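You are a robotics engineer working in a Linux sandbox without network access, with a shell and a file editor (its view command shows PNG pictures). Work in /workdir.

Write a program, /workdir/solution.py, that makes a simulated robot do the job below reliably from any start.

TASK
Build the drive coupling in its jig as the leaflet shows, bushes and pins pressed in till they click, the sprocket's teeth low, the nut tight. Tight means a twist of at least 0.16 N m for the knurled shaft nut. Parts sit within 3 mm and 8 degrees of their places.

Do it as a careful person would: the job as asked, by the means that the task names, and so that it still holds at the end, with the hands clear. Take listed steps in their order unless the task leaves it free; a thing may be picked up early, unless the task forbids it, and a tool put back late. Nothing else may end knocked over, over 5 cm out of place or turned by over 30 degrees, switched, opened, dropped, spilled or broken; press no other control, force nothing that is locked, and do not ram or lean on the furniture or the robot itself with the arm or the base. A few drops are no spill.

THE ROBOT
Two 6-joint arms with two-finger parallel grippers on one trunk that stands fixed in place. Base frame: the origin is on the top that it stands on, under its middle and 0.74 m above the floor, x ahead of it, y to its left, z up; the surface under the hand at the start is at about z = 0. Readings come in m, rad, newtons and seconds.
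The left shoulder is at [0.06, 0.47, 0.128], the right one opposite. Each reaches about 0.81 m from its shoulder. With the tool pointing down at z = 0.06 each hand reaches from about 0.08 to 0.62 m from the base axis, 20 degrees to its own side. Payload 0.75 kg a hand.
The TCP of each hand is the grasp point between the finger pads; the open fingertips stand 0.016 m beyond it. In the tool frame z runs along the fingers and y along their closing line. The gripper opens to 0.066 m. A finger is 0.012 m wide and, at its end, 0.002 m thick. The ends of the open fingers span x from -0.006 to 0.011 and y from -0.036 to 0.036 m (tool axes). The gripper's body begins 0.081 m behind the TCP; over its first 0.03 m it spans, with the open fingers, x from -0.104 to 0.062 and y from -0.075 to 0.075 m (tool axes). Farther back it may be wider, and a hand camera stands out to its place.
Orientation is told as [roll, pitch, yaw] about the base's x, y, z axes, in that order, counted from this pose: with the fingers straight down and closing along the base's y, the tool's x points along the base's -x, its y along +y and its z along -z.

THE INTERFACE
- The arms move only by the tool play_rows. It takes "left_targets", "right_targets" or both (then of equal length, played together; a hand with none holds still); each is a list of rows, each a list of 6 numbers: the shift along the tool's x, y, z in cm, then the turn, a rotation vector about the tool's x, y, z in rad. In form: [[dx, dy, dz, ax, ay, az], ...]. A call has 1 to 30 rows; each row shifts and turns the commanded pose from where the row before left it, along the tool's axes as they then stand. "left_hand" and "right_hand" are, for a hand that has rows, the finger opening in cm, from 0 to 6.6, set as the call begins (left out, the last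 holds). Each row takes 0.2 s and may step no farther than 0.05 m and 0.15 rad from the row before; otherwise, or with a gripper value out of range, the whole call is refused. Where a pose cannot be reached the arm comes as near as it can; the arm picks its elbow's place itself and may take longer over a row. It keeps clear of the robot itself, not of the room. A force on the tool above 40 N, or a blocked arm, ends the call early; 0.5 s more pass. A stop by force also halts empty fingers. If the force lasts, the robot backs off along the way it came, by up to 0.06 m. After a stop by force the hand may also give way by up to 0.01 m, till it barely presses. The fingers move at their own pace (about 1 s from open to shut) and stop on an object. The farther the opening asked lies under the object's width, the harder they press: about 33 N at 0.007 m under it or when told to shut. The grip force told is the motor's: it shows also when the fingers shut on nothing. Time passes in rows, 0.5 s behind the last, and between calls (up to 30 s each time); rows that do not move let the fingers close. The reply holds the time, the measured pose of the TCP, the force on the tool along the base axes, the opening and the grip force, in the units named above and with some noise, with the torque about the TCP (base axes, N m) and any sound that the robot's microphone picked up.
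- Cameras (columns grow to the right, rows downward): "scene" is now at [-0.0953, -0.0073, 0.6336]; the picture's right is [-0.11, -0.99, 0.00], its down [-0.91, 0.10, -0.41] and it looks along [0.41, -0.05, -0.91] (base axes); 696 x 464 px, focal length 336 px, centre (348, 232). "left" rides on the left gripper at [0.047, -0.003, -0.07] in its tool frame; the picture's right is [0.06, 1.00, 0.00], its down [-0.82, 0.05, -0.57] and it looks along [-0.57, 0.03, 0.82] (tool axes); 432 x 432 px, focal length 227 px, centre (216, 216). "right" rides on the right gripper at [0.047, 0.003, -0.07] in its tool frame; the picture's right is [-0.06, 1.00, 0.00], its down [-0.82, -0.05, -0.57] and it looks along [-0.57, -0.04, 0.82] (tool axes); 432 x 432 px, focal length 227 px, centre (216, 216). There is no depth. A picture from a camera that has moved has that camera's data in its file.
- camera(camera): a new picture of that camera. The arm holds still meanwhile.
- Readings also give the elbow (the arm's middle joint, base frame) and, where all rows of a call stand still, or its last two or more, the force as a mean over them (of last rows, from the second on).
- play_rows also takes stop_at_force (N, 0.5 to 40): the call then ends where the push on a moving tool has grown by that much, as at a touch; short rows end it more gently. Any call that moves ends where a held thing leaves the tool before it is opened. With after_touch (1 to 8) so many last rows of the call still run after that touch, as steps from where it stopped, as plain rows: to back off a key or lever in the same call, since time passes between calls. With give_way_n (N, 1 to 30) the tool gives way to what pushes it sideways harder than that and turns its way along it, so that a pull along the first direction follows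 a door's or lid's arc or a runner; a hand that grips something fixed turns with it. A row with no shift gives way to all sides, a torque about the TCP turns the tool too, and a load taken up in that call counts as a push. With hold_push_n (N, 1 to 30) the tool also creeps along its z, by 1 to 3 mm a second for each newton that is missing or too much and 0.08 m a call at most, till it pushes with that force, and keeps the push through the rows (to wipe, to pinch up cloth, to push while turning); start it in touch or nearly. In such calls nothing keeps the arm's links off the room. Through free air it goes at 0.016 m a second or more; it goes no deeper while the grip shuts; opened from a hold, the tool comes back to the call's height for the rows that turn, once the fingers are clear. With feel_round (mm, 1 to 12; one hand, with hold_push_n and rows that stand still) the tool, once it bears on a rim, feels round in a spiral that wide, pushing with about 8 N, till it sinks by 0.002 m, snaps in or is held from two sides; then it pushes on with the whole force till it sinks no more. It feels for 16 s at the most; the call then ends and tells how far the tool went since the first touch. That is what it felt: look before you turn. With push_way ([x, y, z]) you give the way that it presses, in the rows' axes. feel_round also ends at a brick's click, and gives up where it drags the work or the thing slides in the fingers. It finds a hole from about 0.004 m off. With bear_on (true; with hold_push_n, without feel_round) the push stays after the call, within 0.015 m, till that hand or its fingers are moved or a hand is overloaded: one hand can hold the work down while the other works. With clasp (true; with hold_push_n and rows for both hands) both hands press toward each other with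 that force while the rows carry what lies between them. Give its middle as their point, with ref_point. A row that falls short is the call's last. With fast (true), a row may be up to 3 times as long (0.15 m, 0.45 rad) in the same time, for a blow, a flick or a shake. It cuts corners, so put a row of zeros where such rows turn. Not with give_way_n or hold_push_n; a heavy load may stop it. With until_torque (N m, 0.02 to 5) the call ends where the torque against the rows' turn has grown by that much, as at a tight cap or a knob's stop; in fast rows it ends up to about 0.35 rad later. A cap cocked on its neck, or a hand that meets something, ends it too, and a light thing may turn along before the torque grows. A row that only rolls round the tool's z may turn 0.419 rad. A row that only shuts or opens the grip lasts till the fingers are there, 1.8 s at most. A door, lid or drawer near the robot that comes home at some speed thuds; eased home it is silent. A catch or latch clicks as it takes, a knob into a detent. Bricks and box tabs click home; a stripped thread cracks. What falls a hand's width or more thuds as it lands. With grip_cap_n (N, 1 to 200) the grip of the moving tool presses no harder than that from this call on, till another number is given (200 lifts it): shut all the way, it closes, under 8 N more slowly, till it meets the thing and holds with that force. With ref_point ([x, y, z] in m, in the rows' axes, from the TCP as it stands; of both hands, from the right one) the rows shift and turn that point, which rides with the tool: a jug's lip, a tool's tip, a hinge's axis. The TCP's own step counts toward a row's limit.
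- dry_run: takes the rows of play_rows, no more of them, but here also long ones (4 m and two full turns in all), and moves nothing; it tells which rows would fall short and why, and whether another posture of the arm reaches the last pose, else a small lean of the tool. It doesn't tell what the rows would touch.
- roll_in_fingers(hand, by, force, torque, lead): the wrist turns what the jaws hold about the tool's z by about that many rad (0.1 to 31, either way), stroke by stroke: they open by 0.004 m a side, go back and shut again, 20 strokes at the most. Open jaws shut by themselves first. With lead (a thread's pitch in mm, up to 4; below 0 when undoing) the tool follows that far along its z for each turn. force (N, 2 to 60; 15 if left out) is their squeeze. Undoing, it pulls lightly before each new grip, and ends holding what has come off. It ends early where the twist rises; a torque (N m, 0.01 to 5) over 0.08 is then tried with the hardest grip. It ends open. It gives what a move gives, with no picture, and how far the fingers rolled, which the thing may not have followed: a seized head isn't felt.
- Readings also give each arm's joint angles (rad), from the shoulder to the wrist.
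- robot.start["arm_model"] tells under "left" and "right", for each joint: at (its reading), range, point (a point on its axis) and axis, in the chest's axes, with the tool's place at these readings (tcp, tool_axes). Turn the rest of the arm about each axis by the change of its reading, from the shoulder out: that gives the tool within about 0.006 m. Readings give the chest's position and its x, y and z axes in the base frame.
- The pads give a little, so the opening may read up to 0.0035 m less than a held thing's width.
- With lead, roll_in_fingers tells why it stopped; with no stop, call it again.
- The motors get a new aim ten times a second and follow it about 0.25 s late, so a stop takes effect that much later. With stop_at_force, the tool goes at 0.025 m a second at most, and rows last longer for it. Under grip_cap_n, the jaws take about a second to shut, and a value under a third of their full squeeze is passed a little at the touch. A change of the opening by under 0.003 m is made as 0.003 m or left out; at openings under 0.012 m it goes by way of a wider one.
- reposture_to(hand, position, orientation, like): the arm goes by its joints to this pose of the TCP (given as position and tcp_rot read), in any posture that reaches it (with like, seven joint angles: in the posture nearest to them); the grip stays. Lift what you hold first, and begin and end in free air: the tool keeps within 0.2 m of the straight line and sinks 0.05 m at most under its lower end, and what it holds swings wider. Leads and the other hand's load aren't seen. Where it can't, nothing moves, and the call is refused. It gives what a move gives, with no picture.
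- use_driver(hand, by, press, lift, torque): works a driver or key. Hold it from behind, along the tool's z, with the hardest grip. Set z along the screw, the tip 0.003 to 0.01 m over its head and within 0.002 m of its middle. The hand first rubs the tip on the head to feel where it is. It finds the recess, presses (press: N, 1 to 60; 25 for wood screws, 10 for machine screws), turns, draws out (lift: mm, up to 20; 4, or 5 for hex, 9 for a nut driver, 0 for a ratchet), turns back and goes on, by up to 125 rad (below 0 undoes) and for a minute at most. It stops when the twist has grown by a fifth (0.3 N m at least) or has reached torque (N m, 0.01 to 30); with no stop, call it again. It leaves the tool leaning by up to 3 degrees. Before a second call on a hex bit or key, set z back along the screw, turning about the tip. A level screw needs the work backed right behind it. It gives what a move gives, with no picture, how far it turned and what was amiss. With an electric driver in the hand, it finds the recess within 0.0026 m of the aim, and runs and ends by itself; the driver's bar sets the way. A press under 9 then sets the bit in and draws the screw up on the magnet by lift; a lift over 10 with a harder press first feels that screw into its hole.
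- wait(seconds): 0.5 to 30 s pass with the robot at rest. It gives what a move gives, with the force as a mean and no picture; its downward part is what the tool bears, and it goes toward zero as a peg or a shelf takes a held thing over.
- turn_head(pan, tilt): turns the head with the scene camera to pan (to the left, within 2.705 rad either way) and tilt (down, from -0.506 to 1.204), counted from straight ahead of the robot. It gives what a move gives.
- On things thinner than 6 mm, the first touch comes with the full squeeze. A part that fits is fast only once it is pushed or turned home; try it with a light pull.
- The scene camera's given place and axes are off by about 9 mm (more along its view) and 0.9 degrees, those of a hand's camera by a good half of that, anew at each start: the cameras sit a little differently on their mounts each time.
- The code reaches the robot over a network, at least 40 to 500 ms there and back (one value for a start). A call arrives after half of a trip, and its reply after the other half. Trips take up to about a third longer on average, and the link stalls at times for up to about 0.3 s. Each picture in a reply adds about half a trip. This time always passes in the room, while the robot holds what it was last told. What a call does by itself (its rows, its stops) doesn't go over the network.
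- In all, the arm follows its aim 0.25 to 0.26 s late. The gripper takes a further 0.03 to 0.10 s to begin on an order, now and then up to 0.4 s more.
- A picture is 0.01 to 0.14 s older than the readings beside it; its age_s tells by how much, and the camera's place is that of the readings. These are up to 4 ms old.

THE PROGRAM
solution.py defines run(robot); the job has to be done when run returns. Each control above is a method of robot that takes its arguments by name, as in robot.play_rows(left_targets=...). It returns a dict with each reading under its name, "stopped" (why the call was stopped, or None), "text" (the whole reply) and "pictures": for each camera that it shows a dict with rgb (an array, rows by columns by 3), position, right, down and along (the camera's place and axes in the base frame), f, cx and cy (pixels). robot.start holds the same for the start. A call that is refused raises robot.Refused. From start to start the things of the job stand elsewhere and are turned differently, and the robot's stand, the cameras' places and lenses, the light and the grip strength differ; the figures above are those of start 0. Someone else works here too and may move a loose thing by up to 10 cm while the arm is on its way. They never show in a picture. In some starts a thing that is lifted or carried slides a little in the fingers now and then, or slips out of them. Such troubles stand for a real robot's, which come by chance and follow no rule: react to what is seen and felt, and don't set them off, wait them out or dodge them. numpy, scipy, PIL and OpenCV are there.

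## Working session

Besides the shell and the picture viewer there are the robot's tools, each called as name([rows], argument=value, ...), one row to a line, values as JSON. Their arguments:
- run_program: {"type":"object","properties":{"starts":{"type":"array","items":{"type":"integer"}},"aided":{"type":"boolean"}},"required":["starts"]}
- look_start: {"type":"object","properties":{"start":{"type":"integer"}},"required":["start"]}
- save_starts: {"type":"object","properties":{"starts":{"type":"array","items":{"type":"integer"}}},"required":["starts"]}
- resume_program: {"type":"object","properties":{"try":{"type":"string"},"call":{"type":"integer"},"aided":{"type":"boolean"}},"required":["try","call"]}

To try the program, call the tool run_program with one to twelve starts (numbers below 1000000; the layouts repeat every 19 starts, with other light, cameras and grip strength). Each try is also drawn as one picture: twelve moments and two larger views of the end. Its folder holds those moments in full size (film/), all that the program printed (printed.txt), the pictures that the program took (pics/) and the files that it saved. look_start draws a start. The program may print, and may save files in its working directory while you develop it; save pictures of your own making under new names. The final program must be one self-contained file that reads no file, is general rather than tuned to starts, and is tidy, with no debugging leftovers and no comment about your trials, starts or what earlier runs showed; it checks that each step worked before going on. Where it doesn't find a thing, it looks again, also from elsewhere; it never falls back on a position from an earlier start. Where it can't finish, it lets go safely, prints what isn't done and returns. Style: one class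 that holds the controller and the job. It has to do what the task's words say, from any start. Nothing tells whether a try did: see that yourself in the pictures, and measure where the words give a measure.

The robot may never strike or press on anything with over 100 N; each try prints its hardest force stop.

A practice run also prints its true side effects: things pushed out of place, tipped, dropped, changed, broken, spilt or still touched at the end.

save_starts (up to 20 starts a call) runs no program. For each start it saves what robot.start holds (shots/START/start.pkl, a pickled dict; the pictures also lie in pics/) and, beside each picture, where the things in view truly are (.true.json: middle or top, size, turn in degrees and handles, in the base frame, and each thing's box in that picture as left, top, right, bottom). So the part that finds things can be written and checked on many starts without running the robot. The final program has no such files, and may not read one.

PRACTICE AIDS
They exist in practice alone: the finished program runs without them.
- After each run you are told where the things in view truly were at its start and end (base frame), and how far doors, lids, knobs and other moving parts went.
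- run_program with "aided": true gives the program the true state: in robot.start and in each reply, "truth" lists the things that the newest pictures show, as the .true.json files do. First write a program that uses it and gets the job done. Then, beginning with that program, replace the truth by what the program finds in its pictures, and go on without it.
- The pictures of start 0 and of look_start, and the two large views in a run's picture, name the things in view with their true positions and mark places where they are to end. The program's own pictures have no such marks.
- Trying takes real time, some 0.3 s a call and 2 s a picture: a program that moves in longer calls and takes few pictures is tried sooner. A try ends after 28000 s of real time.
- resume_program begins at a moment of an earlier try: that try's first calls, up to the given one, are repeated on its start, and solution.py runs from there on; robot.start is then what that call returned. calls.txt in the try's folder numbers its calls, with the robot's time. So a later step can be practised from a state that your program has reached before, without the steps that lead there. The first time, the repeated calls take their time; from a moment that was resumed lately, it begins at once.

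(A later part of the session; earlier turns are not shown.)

```bash
cd /workdir && cat src/g_job.py
```

```text
# ---------------------------------------------------------------- the job

# Where the fingertips end above a part's foot and the width that they hold there (in mm), the
# part's mass, and the tool's leans from the part's axis at the jig (in degrees, with their costs).
Grip = namedtuple("Grip", "tips width mass leans")
UPRIGHT = {0: 0, 15: 5, -15: 5}
GRIPS = {
    "ring": Grip(1, 44, 0.06, UPRIGHT),
    "bush": Grip(16.5, 24, 0.01, UPRIGHT),
    "upper hub": Grip(30, 16, 0.4, UPRIGHT),
    "pin": Grip(34.5, 17, 0.04, {54: 0, 62: 1, 48: 1}),
    "bearing": Grip(1, 35, 0.05, UPRIGHT),
    "collar": Grip(1.5, 25, 0.03, UPRIGHT),
    "sprocket": Grip(6.5, 30, 0.08, UPRIGHT),
    "nut": Grip(4, 28, 0.06, {0: 0}),
}
BENCH_LEANS = {"upright": {0: 0, 15: 1, -15: 1, 28: 2, -28: 2}, "lying": {84: 0, 69: 1, 99: 1, 54: 2, 114: 2}}

# The leaflet's steps: the part, its places on the lower hub, and the heights over the hub's face
# of its foot when it is home, when it begins to fit, and when it clears all (in mm).
Step = namedtuple("Step", "kind places seat mouth clear")
MIDDLE = [(0, 0)]
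STEPS = (
    Step("ring", MIDDLE, 0, 15, 15),
    Step("bush", HOLES, -17.7, 0, 0),
    Step("upper hub", MIDDLE, 9, 15, 15),
    Step("pin", HOLES, -14.5, 21, 21),
    Step("bearing", MIDDLE, 35, 74, 87),
    Step("collar", MIDDLE, 46, 74, 87),
    Step("sprocket", MIDDLE, 60, 74, 87),
    Step("nut", MIDDLE, 76, 87, 87),
)
PUSH_FITS = ("bush", "pin")

# The joints trail their aims by a droop for each N m of weight and by the play of their friction.
DROOP = np.array([0, 3, 3, 10, 10, 0]) * 1e-3
PLAY = np.array([4, 9, 8, 1.5, 2, 5]) * 1e-3
NEAR_ENOUGH = np.array([4, 7, 6, 15, 15, 7]) * 1e-3
ROCK = np.array([0, 0, 0, 0, 0, 0.013])
FINE = [1, 3, 4]

# An arm's errors: six joint offsets, the fingers' place on the wrist, and the sag of three joints.
USUAL_ERRORS = np.r_[np.zeros(6), 1.1 * MM, 0.5 * MM, 0, 0.2 * DEG, 0, 0, 0, 0, -0.4 * DEG]
ERROR_SPREAD = np.r_[np.array([1, 1, 1, 3, 3, 3]) * DEG, [0.7 * MM] * 3, np.array([0.5, 0.5, 0.5, 0.05, 0.1, 0.5]) * DEG]

OPEN = 0.066
HOVER = 0.045
DETOUR = 4
Plan = namedtuple("Plan", "cost hand grasp tool")


def true_pose(hand, joints, torques, errors):
    sag = np.r_[0, errors[12:], errors[14], 0] * torques
    return forward(hand, joints + errors[:6] + sag) @ from_twist(errors[6:12])


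def grasp_pose(kind, tilt):
    """The tool's pose on a part: the pads pinch its axis a little behind their tips."""
    depth = 6 * MM
    rise = 0 if kind == "pin" else 4 * MM * abs(np.sin(tilt * DEG))
    return shift(z=GRIPS[kind].tips * MM + depth + rise) @ turn_y(tilt * DEG) @ DOWN @ pose(depth * UP - PAD_TIP)


def spins(place, count=24):
    return [place @ turn_z(angle) for angle in np.arange(count) * 2 * np.pi / count]


class Setback(Exception):
    """A step did not work and has to be tried again."""


class CouplingBuilder:
    def __init__(self, robot):
        self.robot = robot
        self.reply = robot.start
        self.arms = {hand: SimpleNamespace(
            aim=self.joints(hand), sense=np.zeros(6), stuck=np.zeros(6), errors=USUAL_ERRORS, opening=OPEN, held=None,
            mount=inverse(read_pose(robot.start, hand)) @ told_pose(robot.start["pictures"][hand])) for hand in HANDS}
        self.hub = None
        self.fitted = []
        self.parts = []
        self.sightings = []
        self.sounds = []
        self.scene_error = np.eye(4)
        self.clutter = np.ones(GRID_SHAPE, np.float32)

    # ------------------------------------------------------------ where the arms are

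    def joints(self, hand):
        return backward(hand, read_pose(self.reply, hand))

    def torques(self, hand, joints):
        held = self.arms[hand].held
        return weight_torques(hand, joints, GRIPS[held.kind].mass if held else 0.0)

    def tool(self, hand, joints=None):
        """Where the fingers truly are at these readings of the joints."""
        joints = self.joints(hand) if joints is None else joints
        return true_pose(hand, joints, self.torques(hand, joints), self.arms[hand].errors)

    def joints_for(self, hand, tool):
        errors = self.arms[hand].errors
        joints = backward(hand, tool @ inverse(from_twist(errors[6:12]))) - errors[:6]
        return joints - np.r_[0, errors[12:], errors[14], 0] * self.torques(hand, joints)

    def width(self, hand):
        return self.reply[hand + "_gripper_width"]

    # ------------------------------------------------------------ moving

    def play(self, hand, aims, **options):
        """Send the joints' aims as rows."""
        arm, rows = self.arms[hand], []
        for aim in aims:
            count = 1
            while True:
                tools = [forward(hand, joints) for joints in np.linspace(arm.aim, aim, count + 1)]
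                steps = np.array([to_twist(inverse(a) @ b) for a, b in zip(tools, tools[1:])])
                if (np.linalg.norm(steps.reshape(-1, 2, 3), axis=2) < (0.048, 0.148)).all():
                    break
                count += 1
            rows += (steps * [100, 100, 100, 1, 1, 1]).tolist()
            arm.aim = aim
        for first in range(0, len(rows), 30):
            self.reply = self.robot.play_rows(**{hand + "_targets": rows[first:first + 30]}, **options)
            self.sounds += [sound for sound in [self.reply.get("heard")] if sound]
            reason = self.reply["stopped"]
            if reason:
                self.take_aim(hand)
                raise Setback(f"the {hand} arm was stopped: {reason}")
        if "out of reach" in self.reply["text"]:
            self.take_aim(hand)

    def rock(self, hand, aims):
        """Play small steps while rocking the hand, as the arm overlooks them otherwise."""
        self.play(hand, [aim + ROCK * (-1) ** i for i, aim in enumerate(aims)] + [aims[-1]])

    def follow(self, hand, path, **options):
        """Lead the joints along a path, ahead of it by their droop and play."""
        arm, begin = self.arms[hand], self.joints(hand)
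        slack = np.clip(begin - arm.aim - DROOP * self.torques(hand, begin), -2.2 * PLAY, 2.2 * PLAY)
        aims, last = [], begin
        for joints in path:
            moving = abs(joints - last) > 2e-4
            sense = np.where(moving, np.sign(joints - last), arm.sense)
            slack = np.where(sense != arm.sense, -sense * PLAY, slack - sense * moving * arm.stuck * 0.25 * PLAY)
            arm.sense, arm.stuck, last = sense, np.zeros(6), np.where(moving, joints, last)
            aims.append(joints - DROOP * self.torques(hand, joints) - slack)
        self.play(hand, aims, **options)
        arm.stuck = (abs(self.joints(hand) - begin) < 0.25 * abs(last - begin)).astype(float)

    def slide(self, hand, target, pace=0.012, **options):
        """Move the tool along a straight line, easing out at its end."""
        begin = self.tool(hand)
        twist = to_twist(inverse(begin) @ target)
        count = int(2 + max(np.linalg.norm(twist[:3]) / pace, np.linalg.norm(twist[3:]) / 0.08))
        shares = np.sin(np.linspace(0, np.pi / 2, count + 1)[1:])
        self.follow(hand, [self.joints_for(hand, begin @ from_twist(twist * s)) for s in shares], **options)

    def fine_turns(self, hand, point, way):
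        """The turns of shoulder, forearm and wrist that move a point of the tool by a small way."""
        joints, turns = self.joints(hand), np.zeros(6)
        here = carry(self.tool(hand, joints), point)
        slopes = np.array([carry(self.tool(hand, joints + 1e-3 * unit), point) - here
                           for unit in np.eye(6)[FINE]]).T / 1e-3
        turns[FINE] = slopes.T @ np.linalg.solve(slopes @ slopes.T + 1e-4 * np.eye(3), way)
        return turns

    def home_in(self, hand, target, point=PAD_TIP, gap=0.0, run_up=8 * MM, pace=1.6 * MM):
        """Bring a point of the tool down to a gap over its place.

        The joints that stick most are set first and then left slack. The shoulder alone lowers
        the hand, and the wrist keeps it on its line.
        """
        arm, goal = self.arms[hand], carry(target, point)
        start = self.joints_for(hand, target) + self.fine_turns(hand, point, (gap + run_up) * UP)
        for _ in range(4):
            now = self.joints(hand)
            off = abs(start - now) > NEAR_ENOUGH
            if not off.any():
                break
            self.follow(hand, [now + share * off * (start - now) for share in (0.4, 0.75, 0.93, 1)])
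        now = self.joints(hand)
        aim = np.r_[(now - DROOP * self.torques(hand, now) + 0.7 * PLAY * [0, 1, 0, 0, 0, 0])[:3], arm.aim[3:]]
        arm.sense = np.array([0, 1.0, 0, 0, 0, 0])
        for count in range(14):
            miss = goal + gap * UP - carry(self.tool(hand), point)
            if count > 1 and miss[2] > -0.7 * MM and np.hypot(*miss[:2]) < 1.2 * MM + 0.1 * MM * count:
                return
            gain = max(1 / (count + 1.2), 0.3)
            aim = aim + self.fine_turns(hand, point, np.r_[gain * miss[:2], np.clip(miss[2], -pace, 0)])
            self.rock(hand, [aim, aim])
        raise Setback("the hand is held up")

    def push(self, hand, target, force):
        """Press down on a pose with the shoulder and the elbow, so that the wrist does not shove sideways."""
        arm = self.arms[hand]
        joints = self.joints_for(hand, shift(z=(self.tool(hand) - target)[2, 3]) @ target)
        load = -force * leverage(hand, joints)[:, 2] * [0, 1, 1, 0, 0, 0]
        aim = joints + DROOP * (1.35 * load - self.torques(hand, joints)) + 0.6 * PLAY * np.sign(load)
        self.play(hand, np.linspace(arm.aim, aim, 6)[[1, 2, 3, 4, 5, 5]])
        arm.sense = np.zeros(6)

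    def grip(self, hand, opening, **options):
        self.arms[hand].opening = opening
        self.play(hand, [self.arms[hand].aim], **{hand + "_hand": opening * 100}, **options)

    def take_aim(self, hand):
        """Tell the arm to stay where it is without pressing, so that its aim is known."""
        arm, joints = self.arms[hand], self.joints(hand)
        arm.aim, arm.sense = joints - DROOP * self.torques(hand, joints), np.zeros(6)
        tool = forward(hand, arm.aim)
        turn = Rotation.from_matrix((tool @ DOWN)[:3, :3]).as_euler("xyz")
        self.reply = self.robot.reposture_to(hand=hand, position=tool[:3, 3].tolist(), orientation=turn.tolist())

    # ------------------------------------------------------------ finding a way

    def assembly(self):
        """The shape of what is built so far, on the lower hub's face."""
        shapes = [SHAPES["lower hub"]] + [raised(SHAPES[step.kind], step.seat, at) for step, at in self.fitted]
        return Shape(sum((s.solids for s in shapes), ()), sum((s.circles for s in shapes), ()))

    def obstacles(self, but=None):
        things = [(SHAPES[part.kind], part.pose) for part in self.parts if part is not but]
        if self.hub is not None:
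            things += [(JIG, self.hub), (self.assembly(), self.hub)]
        return np.vstack([ROBOT_COLUMNS] + [columns(*thing) for thing in things])

    def gaps(self, tool, points, obstacles):
        placed = carry(tool, points[:, :3])
        gaps = np.minimum(column_gaps(placed, obstacles), clutter_gaps(placed, self.clutter))
        return np.minimum(gaps, placed[:, 2] + 2 * MM) - points[:, 3]

    def awkwardness(self, hand, tool, opening, obstacles, rise=HOVER, sink=0.0):
        """How awkward it is to come down to a pose from above; infinite where the arm cannot."""
        lifts = [shift(z=z) @ tool for z in (sink, rise / 3, rise)]
        joints = self.joints_for(hand, tool)
        spare = leeway(joints)
        spare = min(spare, leeway(self.joints_for(hand, lifts[-1]))) if spare > 0 else spare
        if spare <= 0:
            return np.inf
        gaps = np.concatenate([self.gaps(lift, gripper_points(opening), obstacles) for lift in lifts])
        if gaps.min() < -4 * MM:
            return np.inf
        crowding = np.sum(np.maximum(1 - gaps / (14 * MM), 0) ** 3) / 4 + 5 * max(-gaps.min(), 0) / MM
        return crowding + 3 * max(1 - spare / 0.3, 0) ** 2 + 0.1 * abs(joints[5]) + 0.1 * abs(joints[3])

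    def best_tool(self, hand, tools, *limits):
        return min(((self.awkwardness(hand, tool, *limits), tool) for tool in tools), key=lambda pair: pair[0])

    def tucked(self, hand, waist=0.0, roll=0.0):
        joints = backward(hand, pose(SHOULDERS[hand] + (0.22, 0, 0.125)) @ DOWN)
        return np.r_[waist, joints[1:5], roll]

    def travel(self, hand, target, **options):
        """Go by the joints to a pose, on the shortest of some ways that is free."""
        arm, obstacles = self.arms[hand], self.obstacles()
        points = gripper_points(max(arm.opening, self.width(hand)))
        if arm.held:
            points = np.vstack([points, shape_points(SHAPES[arm.held.kind], arm.held.pose)])
        ends = [self.joints(hand), self.joints_for(hand, target)]

        def gap(joints):
            return self.gaps(self.tool(hand, joints), points, obstacles).min()

        def detours(joints):
            tucked = self.tucked(hand, joints[0], joints[5])
            lifted = [self.joints_for(hand, shift(z=z) @ self.tool(hand, joints)) for z in (0.03, 0.07, 0.12, 0.18)]
            return [joints] + [q for q in lifted if leeway(q) > 0] + [joints + s * (tucked - joints) for s in (0.3, 0.6, 1)]

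        def spaced(corners, pace):
            tips = np.array([forward(hand, q)[:3, 3] for q in corners])
            lengths = np.maximum(np.linalg.norm(np.diff(tips, axis=0), axis=1) / 0.04,
                                 abs(np.diff(corners, axis=0)).max(1) / 0.13) + 1e-6
            marks = np.r_[0, np.cumsum(lengths)]
            return np.array([np.interp(pace(marks[-1]), marks, column) for column in np.transpose(corners)]).T

        def eased(length):
            speeds = np.r_[0.3, 0.65, np.ones(max(int(np.ceil(length - 2)), 0)), 0.6, 0.3, 0.12, 0.04]
            return np.cumsum(speeds) * length / speeds.sum()

        def shortfall(corners):
            way = spaced(corners, lambda length: np.arange(0.3, length, 0.4))
            tips = np.array([forward(hand, q)[:3, 3] for q in [*ends, *way]])
            needed = np.min([gap(q) + 0.4 * np.linalg.norm(tips[2:] - tip, axis=1) for q, tip in zip(ends, tips)], 0)
            return max((min(need - 2 * MM, 0.025) - gap(q) for q, need in zip(way, needed)), default=0)

        ways = [[ends[0], a, b, ends[1]] for a in detours(ends[0]) for b in detours(ends[1])]
        ways.sort(key=lambda corners: len(spaced(corners, lambda length: np.arange(0, length, 0.1))))
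        way = next((way for way in ways if shortfall(way) <= 0), None) or min(ways, key=shortfall)
        self.follow(hand, spaced(way, eased), **options)

    def park(self, hand):
        if abs(self.joints(hand) - self.tucked(hand)).max() > 0.1:
            self.arms[hand].opening = OPEN
            self.travel(hand, self.tool(hand, self.tucked(hand)), **{hand + "_hand": OPEN * 100})

    # ------------------------------------------------------------ looking

    def look(self, hand):
        picture, tool = self.robot.camera(camera=hand)["pictures"][hand], self.tool(hand)
        view = make_view(picture, tool @ self.arms[hand].mount)
        view.hidden = finger_silhouette(view, tool, self.width(hand))
        return view

    def survey(self):
        """Park the hands and map the bench with the scene camera."""
        for hand in HANDS:
            self.park(hand)
        picture = self.robot.camera(camera="scene")["pictures"]["scene"]
        view = make_view(picture, self.scene_error @ told_pose(picture))
        if self.hub is None:
            fit = find_hub(view, classify_pixels(view))
            if fit is None or fit.quality < 0.6:
                raise Setback("the lower hub is not in sight")
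            self.hub = pose((*fit.pose[:2, 3], HUB_FACE)) @ turn_z(wrap(heading(fit.pose[:3, 0]), np.pi / 2))
        view.hidden = silhouette(view, JIG, self.hub, 1) | silhouette(view, self.assembly(), self.hub, 2)
        pixels = classify_pixels(view)
        self.parts = [part for part in find_parts(view, pixels)
                      if column_gaps(part.pose[None, :3, 3], ROBOT_COLUMNS[:1])[0] > 0.005]
        known = view.hidden.copy()
        for part in self.parts:
            known |= silhouette(view, SHAPES[part.kind], part.pose, 3)
        self.clutter = clutter_field(view, pixels, known)

    def find_mount(self, hand):
        """Place a hand's camera by where it sees the fingers."""
        view, tool, shape = self.look(hand), self.tool(hand), finger_shape(self.width(hand))
        view.hidden[:] = False
        fit = fit_outline(view, shape, slide_outline(view, shape, tool, 25)[1], (5, 5, 5, 0.6, 0.6, 0.6), tool,
                          spans=(10, 8, 6, 4, 3, 2, 2))
        if fit.quality > 0.4:
            self.arms[hand].mount = inverse(fit.pose) @ view.pose
        return fit

    def calibrate(self, hand):
        """Learn an arm's errors from varied views of the lower hub."""
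        obstacles, shape, taken = self.obstacles(), SHAPES["lower hub"], []
        for _ in range(9):
            distance = 0.095 if taken else 0.15
            tools = [place @ turn_y(tilt * DEG) @ DOWN @ shift(0.2 * distance, 0, -distance)
                     for place in spins(self.hub, 12) for tilt in (-15, 0, 25, 50)]
            options = [(self.joints_for(hand, tool), tool) for tool in tools
                       if self.awkwardness(hand, tool, OPEN + 0.03, obstacles, 0.01) < 2]
            if not options or len(taken) == 5:
                break
            joints, tool = max(options, key=lambda option: min(
                (np.linalg.norm((option[0] - q) * (2, 2, 2, 1, 1, 0.6)) for q in taken), default=-option[1][2, 2]))
            self.travel(hand, tool)
            view = self.look(hand)
            tries = [slide_outline(view, shape, self.hub @ turn_z(yaw * DEG), 45) for yaw in (-6, 0, 6)]
            fit = fit_outline(view, shape, max(tries, key=lambda t: t[0])[1], (30, 30, 30, 6, 6, 8),
                              spans=(10, 8, 6, 5, 4, 3, 2, 2, 1.5))
            taken.append(joints)
            if fit.quality > 0.6:
                self.add_sighting(hand, fit)

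    def add_sighting(self, hand, fit):
        """Solve anew for both arms' errors and the hub's place."""
        joints = self.joints(hand)
        noise = fit.covariance + np.diag([0.3 * MM] * 3 + [0.12 * DEG] * 3) ** 2
        self.sightings.append((hand, joints, self.torques(hand, joints), inverse(self.tool(hand)) @ fit.pose,
                               np.linalg.inv(np.linalg.cholesky(noise))))

        def unpack(values):
            errors = {name: USUAL_ERRORS + ERROR_SPREAD * part for name, part in zip(HANDS, values[:30].reshape(2, -1))}
            return errors, self.hub @ shift(*values[30:32] * 0.03) @ turn_z(values[32] * 0.1)

        def misses(values):
            errors, hub = unpack(values)
            return np.concatenate([values] + [
                weight @ to_twist(inverse(hub) @ true_pose(name, q, torques, errors[name]) @ seen)
                for name, q, torques, seen, weight in self.sightings])

        errors, hub = unpack(least_squares(misses, np.zeros(33), method="lm", max_nfev=300).x)
        self.scene_error = pose(hub[:3, 3] - self.hub[:3, 3]) @ self.scene_error
        self.hub = hub
        for name in HANDS:
            self.arms[name].errors = errors[name]

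    def prepare(self):
        for hand in HANDS:
            self.take_aim(hand)
            self.travel(hand, self.tool(hand, self.tucked(hand, self.joints(hand)[0])))
            self.park(hand)
        self.reply = self.robot.turn_head(pan=0.0, tilt=1.1)
        self.survey()
        for hand in HANDS:
            self.find_mount(hand)
            self.calibrate(hand)
            self.park(hand)
```

```bash
cd /workdir && cat src/h_pick.py src/i_fit.py
```

```text
    # ------------------------------------------------------------ taking and setting down

    def bench_plan(self, hand, part, place, tilt):
        """The best way to hold a part, with this lean of the tool, where it rests at a place."""
        grasp, opening = grasp_pose(part.kind, tilt), min((GRIPS[part.kind].width + 14) * MM, OPEN)
        tools = [spun @ grasp for spun in spins(place, 2 if part.stance == "lying" else 24)]
        cost, tool = self.best_tool(hand, tools, opening, self.obstacles(but=part))
        return Plan(cost, hand, grasp, tool)

    def seat(self, step, at):
        return self.hub @ shift(at[0] * MM, at[1] * MM, step.seat * MM)

    def seat_plan(self, hand, step, grasp):
        """The best way to bring a part that is held so to one of its free places, and that place."""
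        opening, obstacles = (GRIPS[step.kind].width + 7) * MM, self.obstacles()
        plans = []
        for at in self.free_places(step):
            tools = [seat @ grasp for seat in spins(self.seat(step, at), 4 if step.kind == "upper hub" else 24)]
            cost, tool = self.best_tool(hand, tools, opening, obstacles, (step.clear - step.seat + 12) * MM, 3 * MM)
            plans.append((Plan(cost, hand, grasp, tool), at))
        return min(plans, key=lambda pair: pair[0].cost)

    def free_places(self, step):
        return [at for at in step.places if (step, at) not in self.fitted]

    def free_spots(self, part):
        """Places on the bench with room around them, where both arms may reach."""
        spots = np.array([(x, y, 0.02) for x in np.arange(0.08, 0.46, 0.04) for y in np.arange(-0.3, 0.31, 0.04)])
        room = np.minimum(column_gaps(spots, self.obstacles(but=part)), clutter_gaps(spots, self.clutter))
        room -= max(radius(SHAPES[part.kind]), 0.025)
        return [shift(*spots[i, :2]) for i in np.argsort(0.3 * abs(spots[:, 1]) - np.minimum(room, 0.06)) if room[i] > 0.02]

    def choose(self, step):
        """A part for this step, how to take it, and how to set it down first if it cannot go straight on."""
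        onward = {(hand, tilt): cost + self.seat_plan(hand, step, grasp_pose(step.kind, tilt))[0].cost
                  for hand in HANDS for tilt, cost in GRIPS[step.kind].leans.items()}
        onward = {key: cost for key, cost in onward.items() if np.isfinite(cost)}
        parts = sorted((part for part in self.parts if part.kind == step.kind), key=lambda part: -part.overlap)

        def straight_on(part, place):
            plans = [(self.bench_plan(hand, part, place, tilt), cost) for (hand, tilt), cost in onward.items()]
            return min(((plan.cost + cost, plan) for plan, cost in plans), key=lambda pair: pair[0],
                       default=(np.inf, None))

        options = [(*straight_on(part, part.pose), None, part) for part in parts[:len(self.free_places(step))]]
        for part in parts:
            if min(option[0] for option in options) < DETOUR + 2:
                break
            takes = [(self.bench_plan(hand, part, part.pose, tilt), tilt, cost)
                     for hand in HANDS for tilt, cost in BENCH_LEANS[part.stance].items()]
            takes = sorted((take for take in takes if np.isfinite(take[0].cost)), key=lambda t: t[0].cost + t[2])[:3]
            for spot in self.free_spots(part)[:25] if takes else ():
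                for place in spins(spot, 12 if part.stance == "lying" else 1):
                    place = place @ STANCES[part.kind][part.stance]
                    then = straight_on(part, place)[0]
                    for take, tilt, cost in takes if np.isfinite(then) else ():
                        put = self.bench_plan(take.hand, part, place, tilt)
                        options.append((DETOUR + take.cost + cost + put.cost + then, take, put, part))
        cost, take, put, part = min(options, key=lambda option: option[0], default=(np.inf, None, None, None))
        if not np.isfinite(cost):
            raise Setback(f"no {step.kind} is in sight and in reach")
        return part, take, put

    def measure(self, hand, part):
        """Find a part again in the hand's picture, or raise if it is not there."""
        view, shape = self.look(hand), SHAPES[part.kind]
        view.hidden |= silhouette(view, self.assembly(), self.hub, 1)
        seen = [other for other in find_parts(view, classify_pixels(view))
                if (other.kind, other.stance) == (part.kind, part.stance) and flat_gap(other.pose, part.pose) < 0.03]
        if part.kind == "pin":
            if not seen:
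                raise Setback("the pin is not where it was")
            place = min(seen, key=lambda other: flat_gap(other.pose, part.pose)).pose
            level = place @ inverse(STANCES["pin"]["lying"])
            fits = [fit_outline(view, shape, level @ shift(x=along * MM) @ inverse(level) @ place,
                                (10, 0.3, 0.2, 0.1, 0.1, 0.5), place, level, spans=(3, 2, 2, 1.5))
                    for along in np.arange(-4, 9, 1.5)]
            fit = max(fits, key=lambda fit: fit.quality)
            part.pose = fit.pose
            return fit
        yaws = np.arange(-42, 46, 6) * DEG if part.kind == "upper hub" else (0,)
        fits = []
        for start, reach in [(part.pose, 30)] + [(other.pose, 6) for other in seen]:
            _, slid = max((slide_outline(view, shape, start @ turn_z(yaw), reach) for yaw in yaws), key=lambda t: t[0])
            level = pose((*slid[:2, 3], start[2, 3]), swing(slid[:3, 2], start[:3, 2])[:3, :3] @ slid[:3, :3])
            fits.append(fit_outline(view, shape, slid, (10, 10, 1.5, 0.4, 0.4, 10), level, pose(level[:3, 3])))
        fit = max(fits, key=lambda fit: fit.quality)
        if fit.quality < 0.55:
            raise Setback(f"the {part.kind} is not where it was")
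        part.pose = pose(fit.pose[:3, 3], swing(fit.pose[:3, 2], part.pose[:3, 2])[:3, :3] @ fit.pose[:3, :3])
        return fit

    def pick(self, part, plan):
        hand, arm, grip = plan.hand, self.arms[plan.hand], GRIPS[part.kind]
        for other in HANDS:
            if other != hand:
                self.park(other)
        arm.opening = OPEN
        self.travel(hand, shift(z=HOVER + 0.01) @ plan.tool, **{hand + "_hand": OPEN * 100})
        tool, opening = plan.tool, min((grip.width + 14) * MM, OPEN)
        for rise in (max(height(SHAPES[part.kind]) * part.pose[2, 2] - grip.tips * MM, 0.015) + 0.007, None):
            before = part.pose
            self.measure(hand, part)
            turn = wrap(heading(part.pose[:3, 2]) - heading(before[:3, 2])) if part.stance == "lying" else 0.0
            if abs(turn) > 0.5:
                raise Setback(f"the {part.kind} lies the other way")
            tool = pose(part.pose[:3, 3]) @ turn_z(turn) @ pose(-before[:3, 3]) @ tool
            if rise:
                self.slide(hand, shift(z=rise) @ tool)
        self.grip(hand, opening)
        self.home_in(hand, tool, run_up=10 * MM, pace=3 * MM)
        self.grip(hand, 0.0, grip_cap_n=12 if part.kind == "bush" else 200)
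        gripped = inverse(self.tool(hand)) @ part.pose
        if not grip.width - (10 if part.kind == "bush" else 5) < self.width(hand) / MM < grip.width + 2:
            raise Setback(f"the fingers missed the {part.kind}")
        gripped[1, 3] = 0
        self.parts = [other for other in self.parts if other is not part]
        arm.held = SimpleNamespace(kind=part.kind, pose=gripped)
        self.slide(hand, shift(z=HOVER) @ tool)
        self.check_held(hand, self.look(hand))

    def check_held(self, hand, view):
        """Measure how the part sits in the fingers."""
        held, tool = self.arms[hand].held, self.tool(hand)
        shape, expected = SHAPES[held.kind], tool @ held.pose
        fits = [fit_outline(view, shape, start, (2, 0.5, 2, 0.7, 2, 3), expected, tool @ pose(PAD_TIP - 6 * MM * UP))
                for start in (expected, slide_outline(view, shape, expected, 9)[1])]
        fit = max(fits, key=lambda fit: fit.quality)
        if fit.quality > 0.5:
            held.pose = inverse(tool) @ fit.pose
        return fit

    def sight_hub(self, hand, view):
        """Where the hand's camera has the assembly, in that arm's own reckoning."""
        held, shape = self.arms[hand].held, self.assembly()
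        hidden = view.hidden.copy()
        if held:
            view.hidden |= silhouette(view, SHAPES[held.kind], self.tool(hand) @ held.pose, 3)
        fits = [fit_outline(view, shape, start, (3, 3, 0.8, 0.3, 0.3, 2), self.hub)
                for start in (self.hub, slide_outline(view, shape, self.hub, 12)[1])]
        view.hidden = hidden
        fit = self.last_fit = max(fits, key=lambda fit: fit.quality)
        if fit.quality < 0.5:
            return self.hub
        self.hub = self.hub @ turn_z(heading((inverse(self.hub) @ fit.pose)[:3, 0]))
        return fit.pose
    def let_go(self, hand):
        arm = self.arms[hand]
        kind, arm.held = arm.held.kind, None
        self.take_aim(hand)
        self.grip(hand, (GRIPS[kind].width + 7) * MM)

    def set_down(self, plan):
        hand = plan.hand
        foot = plan.tool @ self.arms[hand].held.pose
        tool = shift(z=(plan.tool @ inverse(plan.grasp))[2, 3] - foot[2, 3]) @ plan.tool
        self.travel(hand, shift(z=0.025) @ tool)
        self.slide(hand, shift(z=-1.5 * MM) @ tool, pace=0.006)
        self.let_go(hand)
        self.slide(hand, shift(z=HOVER) @ tool)

    # ------------------------------------------------------------ fitting

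    def rise(self, hand, seat):
        """How high the held part's foot is over a seat."""
        return (self.tool(hand) @ self.arms[hand].held.pose - seat)[2, 3]

    def line_up(self, hand, step):
        """Bring the held part over its place and see both in one picture; give the seat and which place it is."""
        held = self.arms[hand].held
        plan, at = self.seat_plan(hand, step, inverse(held.pose))
        if not np.isfinite(plan.cost):
            raise Setback(f"the {step.kind} cannot be brought to its place as it is held")
        on_hub = inverse(self.hub) @ plan.tool @ held.pose
        self.travel(hand, shift(z=(step.clear - step.seat + 13) * MM) @ plan.tool)
        view = self.look(hand)
        self.check_held(hand, view)
        return (self.hub if step.kind == "upper hub" else self.sight_hub(hand, view)) @ on_hub, at

    def feel_in(self, hand, step, seat):
        """Set the held part lightly on its mouth, and stir it in widening circles till it drops in."""
        arm, mouth = self.arms[hand], (step.mouth - step.seat) * MM
        foot, tool = arm.held.pose[:3, 3], shift(z=mouth) @ seat @ inverse(arm.held.pose)
        if step.clear > step.mouth:
            self.slide(hand, shift(z=(step.clear - step.mouth + 4) * MM) @ tool)
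        self.home_in(hand, tool, foot, gap=1.5 * MM)
        aim = arm.aim + self.fine_turns(hand, foot, (mouth - self.rise(hand, seat) - 4 * MM) * UP)
        self.rock(hand, np.linspace(arm.aim, aim, 9)[1:])
        for size in (0.8 * MM, 1.6 * MM, 2.5 * MM, 3.5 * MM):
            if self.rise(hand, seat) < mouth - 2.2 * MM:
                break
            aim = aim + self.fine_turns(hand, foot, -0.7 * MM * UP)
            self.rock(hand, [aim + self.fine_turns(hand, foot, size * turn_z(angle)[:3, 0])
                             for angle in np.arange(20) * np.pi / 6] + [aim])
        return self.rise(hand, seat) < mouth - 2.2 * MM

    def sink(self, hand, seat):
        """Lower the held part in short steps till it is home or held up."""
        tool, stalls = seat @ inverse(self.arms[hand].held.pose), 0
        while stalls < 3:
            rise = self.rise(hand, seat)
            self.slide(hand, shift(z=max(rise - 5 * MM, -2 * MM)) @ tool, pace=0.002)
            stalls = stalls + 1 if self.rise(hand, seat) > rise - MM else 0
            if self.rise(hand, seat) < 0.5 * MM:
                break

    def insert(self, hand, step):
        """Put the held part into its place and make sure that it is home."""
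        for _ in range(3):
            seat, at = self.line_up(hand, step)
            if step.kind == "nut":
                self.feel_in(hand, step, seat)
                self.tighten(hand)
                break
            if self.feel_in(hand, step, seat):
                self.sink(hand, seat)
                break
            self.slide(hand, shift(z=0.015) @ self.tool(hand))
        else:
            raise Setback(f"the {step.kind} does not go in")
        self.sounds.clear()
        self.let_go(hand)
        self.slide(hand, shift(z=0.035) @ self.tool(hand))
        rise = self.inspect(hand, step, at)
        if step.kind in PUSH_FITS:
            self.press(hand, step, at, rise)
            rise = self.inspect(hand, step, at)
        self.fitted.append((step, at))

    def inspect(self, hand, step, at):
        """How high a part that was let go stands over its seat; None if it is not seen there."""
        view, part, below = self.look(hand), SHAPES[step.kind], self.assembly()
        hidden = view.hidden.copy()
        for z in (0, 0.01, 0.02):
            view.hidden |= silhouette(view, part, shift(z=z) @ self.seat(step, at), 2)
        hub = self.sight_hub(hand, view) if step.kind != "upper hub" else self.hub
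        view.hidden = hidden
        seat = hub @ inverse(self.hub) @ self.seat(step, at)
        fits = []
        for z in np.arange(0, step.clear - step.seat + 3, 2):
            blockers = raised(below, -step.seat - z, -np.array(at)).solids
            shape = part._replace(solids=part.solids + tuple(s._replace(edges="") for s in blockers))
            fits.append(fit_outline(view, shape, seat @ shift(z=z * MM), (0.4, 0.4, 3, 1, 1, 1), spans=(3, 2, 2, 1.5)))
        fit = max(fits, key=lambda fit: fit.quality)
        self.last_fit = fit
        return (fit.pose - seat)[2, 3] if fit.quality > 0.4 else None

    def press(self, hand, step, at, rise):
        """Press a bush or a pin home with the fingertips."""
        opening = 0.014 if step.kind == "bush" else 0.004
        top = self.seat(step, at) @ shift(z=height(SHAPES[step.kind]))
        tools = [spun @ DOWN @ pose(-PAD_TIP) for spun in spins(top)]
        tool = self.best_tool(hand, tools, opening, self.obstacles(), 0.03, 3 * MM)[1]
        rise = max(rise or 0.012, 0)
        self.travel(hand, shift(z=rise + 0.02) @ tool)
        self.grip(hand, opening)
        self.home_in(hand, shift(z=rise) @ tool, gap=2 * MM, run_up=6 * MM, pace=2.5 * MM)
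        for force in (7, 14, 20, 25, 29, 33, 37):
            self.push(hand, tool, force)
            if self.sounds or self.reply[hand + "_wrist_force"][2] > 32:
                break
        self.push(hand, tool, 0)
        self.slide(hand, shift(z=0.035) @ tool)
        self.grip(hand, 0.05)

    def tighten(self, hand):
        for _ in range(4):
            self.reply = self.robot.roll_in_fingers(hand=hand, by=25, force=25, torque=0.25, lead=1.5)
            self.look(hand)
            print(carry(self.tool(hand), PAD_TIP) * 1e3)

    def attempt(self, step):
        self.survey()
        part, take, put = self.choose(step)
        self.pick(part, take)
        if put:
            self.set_down(put)
        else:
            self.insert(take.hand, step)

    def recover(self):
        for hand, arm in self.arms.items():
            if abs(self.joints(hand) - self.tucked(hand)).max() > 0.1:
                self.take_aim(hand)
                arm.held = None
                self.grip(hand, min(self.width(hand) + 0.012, OPEN))
                self.slide(hand, shift(z=0.03) @ self.tool(hand))

    def build(self):
        self.prepare()
        for step in STEPS:
            setbacks = 0
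            while self.free_places(step):
                try:
                    self.attempt(step)
                except Setback as setback:
                    print(setback)
                    setbacks += 1
                    if setbacks > 3:
                        raise
                    self.recover()
        for hand in HANDS:
            self.park(hand)
```

```bash
cd /workdir && cat src/c_vision.py src/d_arm.py
```

```text
# ---------------------------------------------------------------- pictures

BENCH_RGB = np.array([92.0, 112.0, 134.0], np.float32)
Fit = namedtuple("Fit", "pose quality covariance")


def told_pose(picture):
    left, _, right = np.linalg.svd(np.array([picture["right"], picture["down"], picture["along"]]).T)
    return pose(picture["position"], left @ right)


def make_view(picture, camera_pose):
    """A picture with its camera's pose, its gradients and a mask of what is hidden in it."""
    rgb = np.asarray(picture["rgb"], np.float32)
    smooth = cv2.GaussianBlur((rgb / 255) ** 0.8, (0, 0), 0.7)
    return SimpleNamespace(
        rgb=rgb, pose=camera_pose, f=picture["f"], centre=np.array([picture["cx"], picture["cy"]]) - 0.5,
        gx=cv2.Sobel(smooth, cv2.CV_32F, 1, 0) / 8, gy=cv2.Sobel(smooth, cv2.CV_32F, 0, 1) / 8,
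        hidden=np.zeros(rgb.shape[:2], bool))


def project(view, points):
    local = carry(inverse(view.pose), points)
    return view.centre + view.f * local[..., :2] / np.maximum(local[..., 2:], 5 * MM)


def rays(view, pixels):
    pixels = np.asarray(pixels, float)
    return np.concatenate([(pixels - view.centre) / view.f, np.ones_like(pixels[..., :1])], -1) @ view.pose[:3, :3].T


def on_level(view, pixels, z):
    """Where the pixels' rays meet the level z."""
    ray = rays(view, pixels)
    return view.pose[:3, 3] + ray * (z - view.pose[2, 3]) / np.minimum(ray[..., 2:], -1e-3)


def in_sight(view, pixels):
    rows, columns = view.hidden.shape
    u, v = np.round(pixels).astype(int).T
    seen = (u > 2) & (v > 2) & (u < columns - 3) & (v < rows - 3)
    seen[seen] = ~view.hidden[v[seen], u[seen]]
    return seen


def sample(image, pixels):
    pixels = np.asarray(pixels, np.float32)
    return cv2.remap(image, pixels[..., 0], pixels[..., 1], cv2.INTER_LINEAR, borderMode=cv2.BORDER_CONSTANT)


def paint(view, polygons, grow=0):
    canvas = np.zeros(view.hidden.shape, np.uint8)
    for polygon in polygons:
        outward = polygon - polygon.mean(0)
        inset = polygon - 0.5 * outward / (np.linalg.norm(outward, axis=1, keepdims=True) + 1e-9)
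        corners = np.round(np.clip(inset, -3000, 3000) * 8).astype(np.int32)
        cv2.fillConvexPoly(canvas, cv2.convexHull(corners), 1, shift=3)
    if grow:
        canvas = cv2.dilate(canvas, np.ones((2 * grow + 1,) * 2, np.uint8))
    return canvas > 0


def silhouette(view, shape, place, grow=0):
    angles = np.arange(24) * np.pi / 12
    polygons = []
    for s in shape.solids:
        rim = np.c_[s.x + s.radius * np.cos(angles), s.y + s.radius * np.sin(angles)]
        points = carry(place, np.vstack([np.c_[rim, np.full(24, z)] for z in (s.bottom, s.top)]))
        points = points[carry(inverse(view.pose), points)[:, 2] > 5 * MM]
        if len(points) > 2:
            polygons.append(project(view, points))
    return paint(view, polygons, grow)


def finger_silhouette(view, tool, opening):
    polygons = []
    for corners in finger_corners(opening):
        outer, front, back, inner = project(view, carry(tool, corners))
        ends = [a + (b - a) * 900 / np.linalg.norm(b - a) for a, b in ((front, outer), (back, inner))]
        polygons.append(np.array([ends[0], front, back, ends[1]]))
    return paint(view, polygons, grow=2)


def unobscured(points, eye, solids):
    """Which of the points no cylinder hides from the eye."""
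    sight, free, skin = eye - points, np.ones(len(points), bool), 0.2 * MM
    a = (sight[:, :2] ** 2).sum(1) + 1e-12
    rise = np.where(abs(sight[:, 2]) < 1e-9, 1e-9, sight[:, 2])
    for s in solids:
        offset = points[:, :2] - (s.x, s.y)
        b = (offset * sight[:, :2]).sum(1)
        root = np.sqrt(np.maximum(b * b - a * ((offset ** 2).sum(1) - (s.radius - skin) ** 2), 0))
        low, high = (s.bottom + skin - points[:, 2]) / rise, (s.top - skin - points[:, 2]) / rise
        enter = np.maximum(np.maximum((-b - root) / a, np.minimum(low, high)), 0)
        leave = np.minimum((-b + root) / a, np.maximum(low, high))
        free &= leave <= enter
    return free


def outline(shape, eye, focal):
    """Points and tangents of the edges seen from the eye, all in the shape's frame."""
    density = focal / max(np.linalg.norm(eye), 0.05) / 2.5
    points, tangents = [np.zeros((0, 3))], [np.zeros((0, 3))]

    def add_circle(size, centre, near_side_only=False):
        count = int(np.clip(2 * np.pi * size * density, 16, 120))
        angles = np.arange(count) * 2 * np.pi / count
        outward = np.c_[np.cos(angles), np.sin(angles), 0 * angles]
        if near_side_only:
            outward = outward[outward @ (eye - centre) > size]
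        points.append(centre + size * outward)
        tangents.append(np.cross(UP, outward))

    def add_line(start, end, count):
        points.append(start + np.linspace(0.06, 0.94, count)[:, None] * (end - start))
        tangents.append(np.tile((end - start) / np.linalg.norm(end - start), (count, 1)))

    for s in shape.solids:
        if "t" in s.edges:
            add_circle(s.radius, np.array([s.x, s.y, s.top]), eye[2] < s.top)
        if "b" in s.edges:
            add_circle(s.radius, np.array([s.x, s.y, s.bottom]), eye[2] > s.bottom)
        toward = eye[:2] - (s.x, s.y)
        distance = np.hypot(*toward)
        if "s" in s.edges and distance > 1.2 * s.radius:
            count = int(max(2, (s.top - s.bottom) * density * distance / np.linalg.norm(eye)))
            for side in (1, -1):
                angle = heading(toward) + side * np.arccos(s.radius / distance)
                foot = np.array([s.x + s.radius * np.cos(angle), s.y + s.radius * np.sin(angle), s.bottom])
                add_line(foot, foot + (s.top - s.bottom) * UP, count)
    for c in shape.circles:
        if (eye[2] - c.z) * c.facing > 0:
            add_circle(c.radius, np.array([c.x, c.y, c.z]))
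    for start, end in shape.lines:
        add_line(start, end, int(np.linalg.norm(end - start) / MM))
    points, tangents = np.vstack(points), np.vstack(tangents)
    free = unobscured(points, eye, shape.solids)
    return points[free], tangents[free]


def visible_edges(view, shape, place):
    """The outline's points that the picture shows, with their pixels and normals."""
    points, tangents = outline(shape, (inverse(place) @ view.pose)[:3, 3], view.f)
    pixels = project(view, carry(place, points))
    along = project(view, carry(place, points + 0.1 * MM * tangents)) - pixels
    normals = along[:, ::-1] * [1, -1] / (np.linalg.norm(along, axis=1, keepdims=True) + 1e-12)
    seen = in_sight(view, pixels)
    return points[seen], pixels[seen], normals[seen]


def edge_strength(view, pixels, normals):
    """The colour gradient across and along each edge, at a row of pixels for each."""
    gx, gy = sample(view.gx, pixels), sample(view.gy, pixels)
    nx, ny = normals[:, None, :1], normals[:, None, 1:]
    return np.linalg.norm(gx * nx + gy * ny, axis=2), np.linalg.norm(gx * ny - gy * nx, axis=2)


def slide_outline(view, shape, place, reach):
    """Slide the outline up to `reach` pixels over the picture; give its best score and the pose there."""
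    points, pixels, normals = visible_edges(view, shape, place)
    if len(points) < 12:
        return 0.0, place
    steps = np.arange(-reach, reach + 0.1, 1.5)
    offsets = np.stack(np.meshgrid(steps, steps), -1).reshape(-1, 2)
    stride = 1 + len(points) // 120
    across, along = edge_strength(view, pixels[::stride, None] + offsets, normals[::stride])
    scores = (np.maximum(across - along, 0) / (across + 0.03)).mean(0)
    middle, eye = pixels.mean(0), pose(view.pose[:3, 3])
    turn = swing(rays(view, middle), rays(view, middle + offsets[scores.argmax()]))
    return float(scores.max()), eye @ turn @ inverse(eye) @ place


def fit_outline(view, shape, place, doubt, prior=None, axes=None, spans=(5, 4, 3, 2, 2, 1.5, 1.5)):
    """Refine a pose on the picture's edges.

    `doubt` is the prior's spread along and about `axes` (its own if left out), in mm and degrees.
    """
    prior = place if prior is None else prior
    spread = np.multiply(doubt, [MM] * 3 + [DEG] * 3)
    pull = adjoint(np.eye(4) if axes is None else inverse(axes) @ prior) / spread[:, None]
    pull = pull.T @ pull
    for span in spans:
        points, pixels, normals = visible_edges(view, shape, place)
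        if len(points) < 12:
            return Fit(place, 0.0, np.linalg.inv(pull))
        steps = np.arange(-span - 0.5, span + 0.6, 0.5)
        across, along = edge_strength(view, pixels[:, None] + steps[:, None] * normals[:, None], normals)
        inner = across[:, 1:-1]
        peaks = inner * (inner >= across[:, :-2]) * (inner > across[:, 2:]) * (inner > 1.5 * along[:, 1:-1])
        index, best = np.arange(len(points)), (peaks * np.exp(-0.5 * (steps[1:-1] / span) ** 2)).argmax(1)
        before, peak, after = (across[index, best + k] for k in range(3))
        trust = (peaks.max(1) > 0) * peak ** 2 / (peak ** 2 + 0.012 ** 2)
        miss = steps[best + 1] + np.clip(0.25 * (before - after) / np.minimum(before - 2 * peak + after, -1e-9), -1, 1)
        relative = inverse(view.pose) @ place
        local = carry(relative, points)
        slope = np.c_[normals, -(normals * local[:, :2]).sum(1) / local[:, 2]] * (view.f / local[:, 2:])
        slope = slope @ relative[:3, :3]
        jacobian = np.c_[slope, np.cross(points, slope)]
        home, step = to_twist(inverse(place) @ prior), np.zeros(6)
        for _ in range(4):
            weight = trust / (1 + ((miss - jacobian @ step) / (0.3 * span)) ** 2)
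            normal_matrix = jacobian.T @ (jacobian * weight[:, None]) + pull
            step = np.linalg.solve(normal_matrix, jacobian.T @ (weight * miss) + pull @ home)
        place = place @ from_twist(step)
    quality = float(np.mean(trust * (abs(miss - jacobian @ step) < 1)))
    return Fit(place, quality, np.linalg.inv(normal_matrix))


def classify_pixels(view):
    """Masks of what stands out from the blue bench, and of its colours, evened for light and cast."""
    rgb = cv2.GaussianBlur(view.rgb, (0, 0), 0.6)
    rows, columns = view.hidden.shape
    spots = on_level(view, np.stack(np.meshgrid(np.arange(columns), np.arange(rows)), -1), 0.0)
    within = (spots[..., 0] > -0.2) & (spots[..., 0] < 0.75) & (abs(spots[..., 1]) < 0.7) & ~view.hidden
    tint = (rgb[..., 0] - rgb[..., 2]) / (rgb[..., 0] + rgb[..., 2] + 6)
    usual = np.percentile(tint[within], 25) if within.any() else 0.0
    bare = (within & (abs(tint - usual) < 0.06)).astype(np.float32)[..., None]
    size = int(np.clip(0.06 * view.f / view.pose[2, 3], 15, 60)) | 1
    total = np.dstack([rgb * bare, bare])
    total = cv2.blur(cv2.blur(total, (size, size)), (size, size)) + 0.01 * total.mean((0, 1)) + 1e-6
    red, green, blue = np.moveaxis(rgb * BENCH_RGB * total[..., 3:] / total[..., :3], -1, 0)
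    warmth, light = (red - blue) / (red + blue + 6), (red + green + blue) / BENCH_RGB.sum()
    ruddy = (red - green) / (red + green + 6)
    thing = within & ((warmth > -0.085) | (light < 0.45) | (light > 1.4))
    return SimpleNamespace(thing=thing, bare=within & ~thing, spots=spots, warmth=warmth, light=light, ruddy=ruddy)


# ---------------------------------------------------------------- arms

# Joints: waist, shoulder, elbow, forearm roll, wrist pitch, wrist roll.
SHOULDERS = {"left": np.array([0.06, 0.47, 0.1279]), "right": np.array([0.06, -0.47, 0.1279])}
SENSES = {"left": np.array([-1, 1, 1, -1, 1, -1.0]), "right": np.ones(6)}
UPPER_ARM, FOREARM, WRIST, ELBOW_BEND = 0.30586, 0.3, 0.1997, 0.19595
LOWEST = np.array([-3.0, -1.75, 0.36, -2.95, 0.3, -2.95])
HIGHEST = np.array([3.0, 1.16, 3.0, 2.95, 2.12, 2.95])
DOWN = turn_y(np.pi)


def links(hand, joints):
    """The frames of the six joints and of the tool."""
    q = joints * SENSES[hand]
    waist = pose(SHOULDERS[hand]) @ turn_z(q[0])
    shoulder = waist @ turn_y(q[1] + ELBOW_BEND)
    elbow = shoulder @ shift(z=UPPER_ARM) @ turn_y(q[2] - ELBOW_BEND)
    forearm = elbow @ shift(z=FOREARM) @ turn_z(q[3])
    wrist = forearm @ turn_y(q[4])
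    palm = wrist @ turn_z(q[5])
    return waist, shoulder, elbow, forearm, wrist, palm, palm @ shift(z=WRIST)


def forward(hand, joints):
    return links(hand, joints)[-1]


def backward(hand, tool):
    """The joints that give a tool pose; the elbow is straight if it is out of reach."""
    wrist = tool[:3, 3] - WRIST * tool[:3, 2] - SHOULDERS[hand]
    bend = np.arccos(np.clip((wrist @ wrist - UPPER_ARM ** 2 - FOREARM ** 2) / (2 * UPPER_ARM * FOREARM), -1, 1))
    rise = np.arctan2(np.hypot(*wrist[:2]), wrist[2]) - np.arctan2(FOREARM * np.sin(bend),
                                                                   UPPER_ARM + FOREARM * np.cos(bend))
    rest = (turn_z(heading(wrist)) @ turn_y(rise + bend)).T[:3, :3] @ tool[:3, :3]
    return SENSES[hand] * [heading(wrist), rise - ELBOW_BEND, bend + ELBOW_BEND, heading(rest[:, 2]),
                           np.arccos(np.clip(rest[2, 2], -1, 1)), np.arctan2(rest[2, 1], -rest[2, 0])]


def leeway(joints):
    """How far the joints are inside their ranges."""
    return float(min((joints - LOWEST).min(), (HIGHEST - joints).min()))


def joint_axes(hand, frames):
    return np.array([f[:3, i] for f, i in zip(frames, (2, 1, 1, 2, 1, 2))]) * SENSES[hand][:, None]


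def leverage(hand, joints):
    """Torque on each joint for a force and torque at the TCP."""
    frames = links(hand, joints)
    axes = joint_axes(hand, frames)
    return np.c_[np.cross(axes, [frames[-1][:3, 3] - f[:3, 3] for f in frames[:6]]), axes]


def weight_torques(hand, joints, load=0.0):
    frames = links(hand, joints)
    axes, origins = joint_axes(hand, frames), np.array([f[:3, 3] for f in frames[:6]])
    torques = np.zeros(6)
    for link, mass, middle in ((1, 0.8, (0, 0, 0.2)), (2, 0.75, (0, 0, 0.17)), (5, 0.7, (-0.005, 0, 0.08)),
                               (5, load, (0, 0, WRIST))):
        arms = carry(frames[link], middle) - origins[:link + 1]
        torques[:link + 1] -= 9.81 * mass * (arms[:, 1] * axes[:link + 1, 0] - arms[:, 0] * axes[:link + 1, 1])
    return torques


def read_pose(reply, hand):
    return pose(reply[hand + "_position"], Rotation.from_euler("xyz", reply[hand + "_tcp_rot"]).as_matrix()) @ DOWN
```

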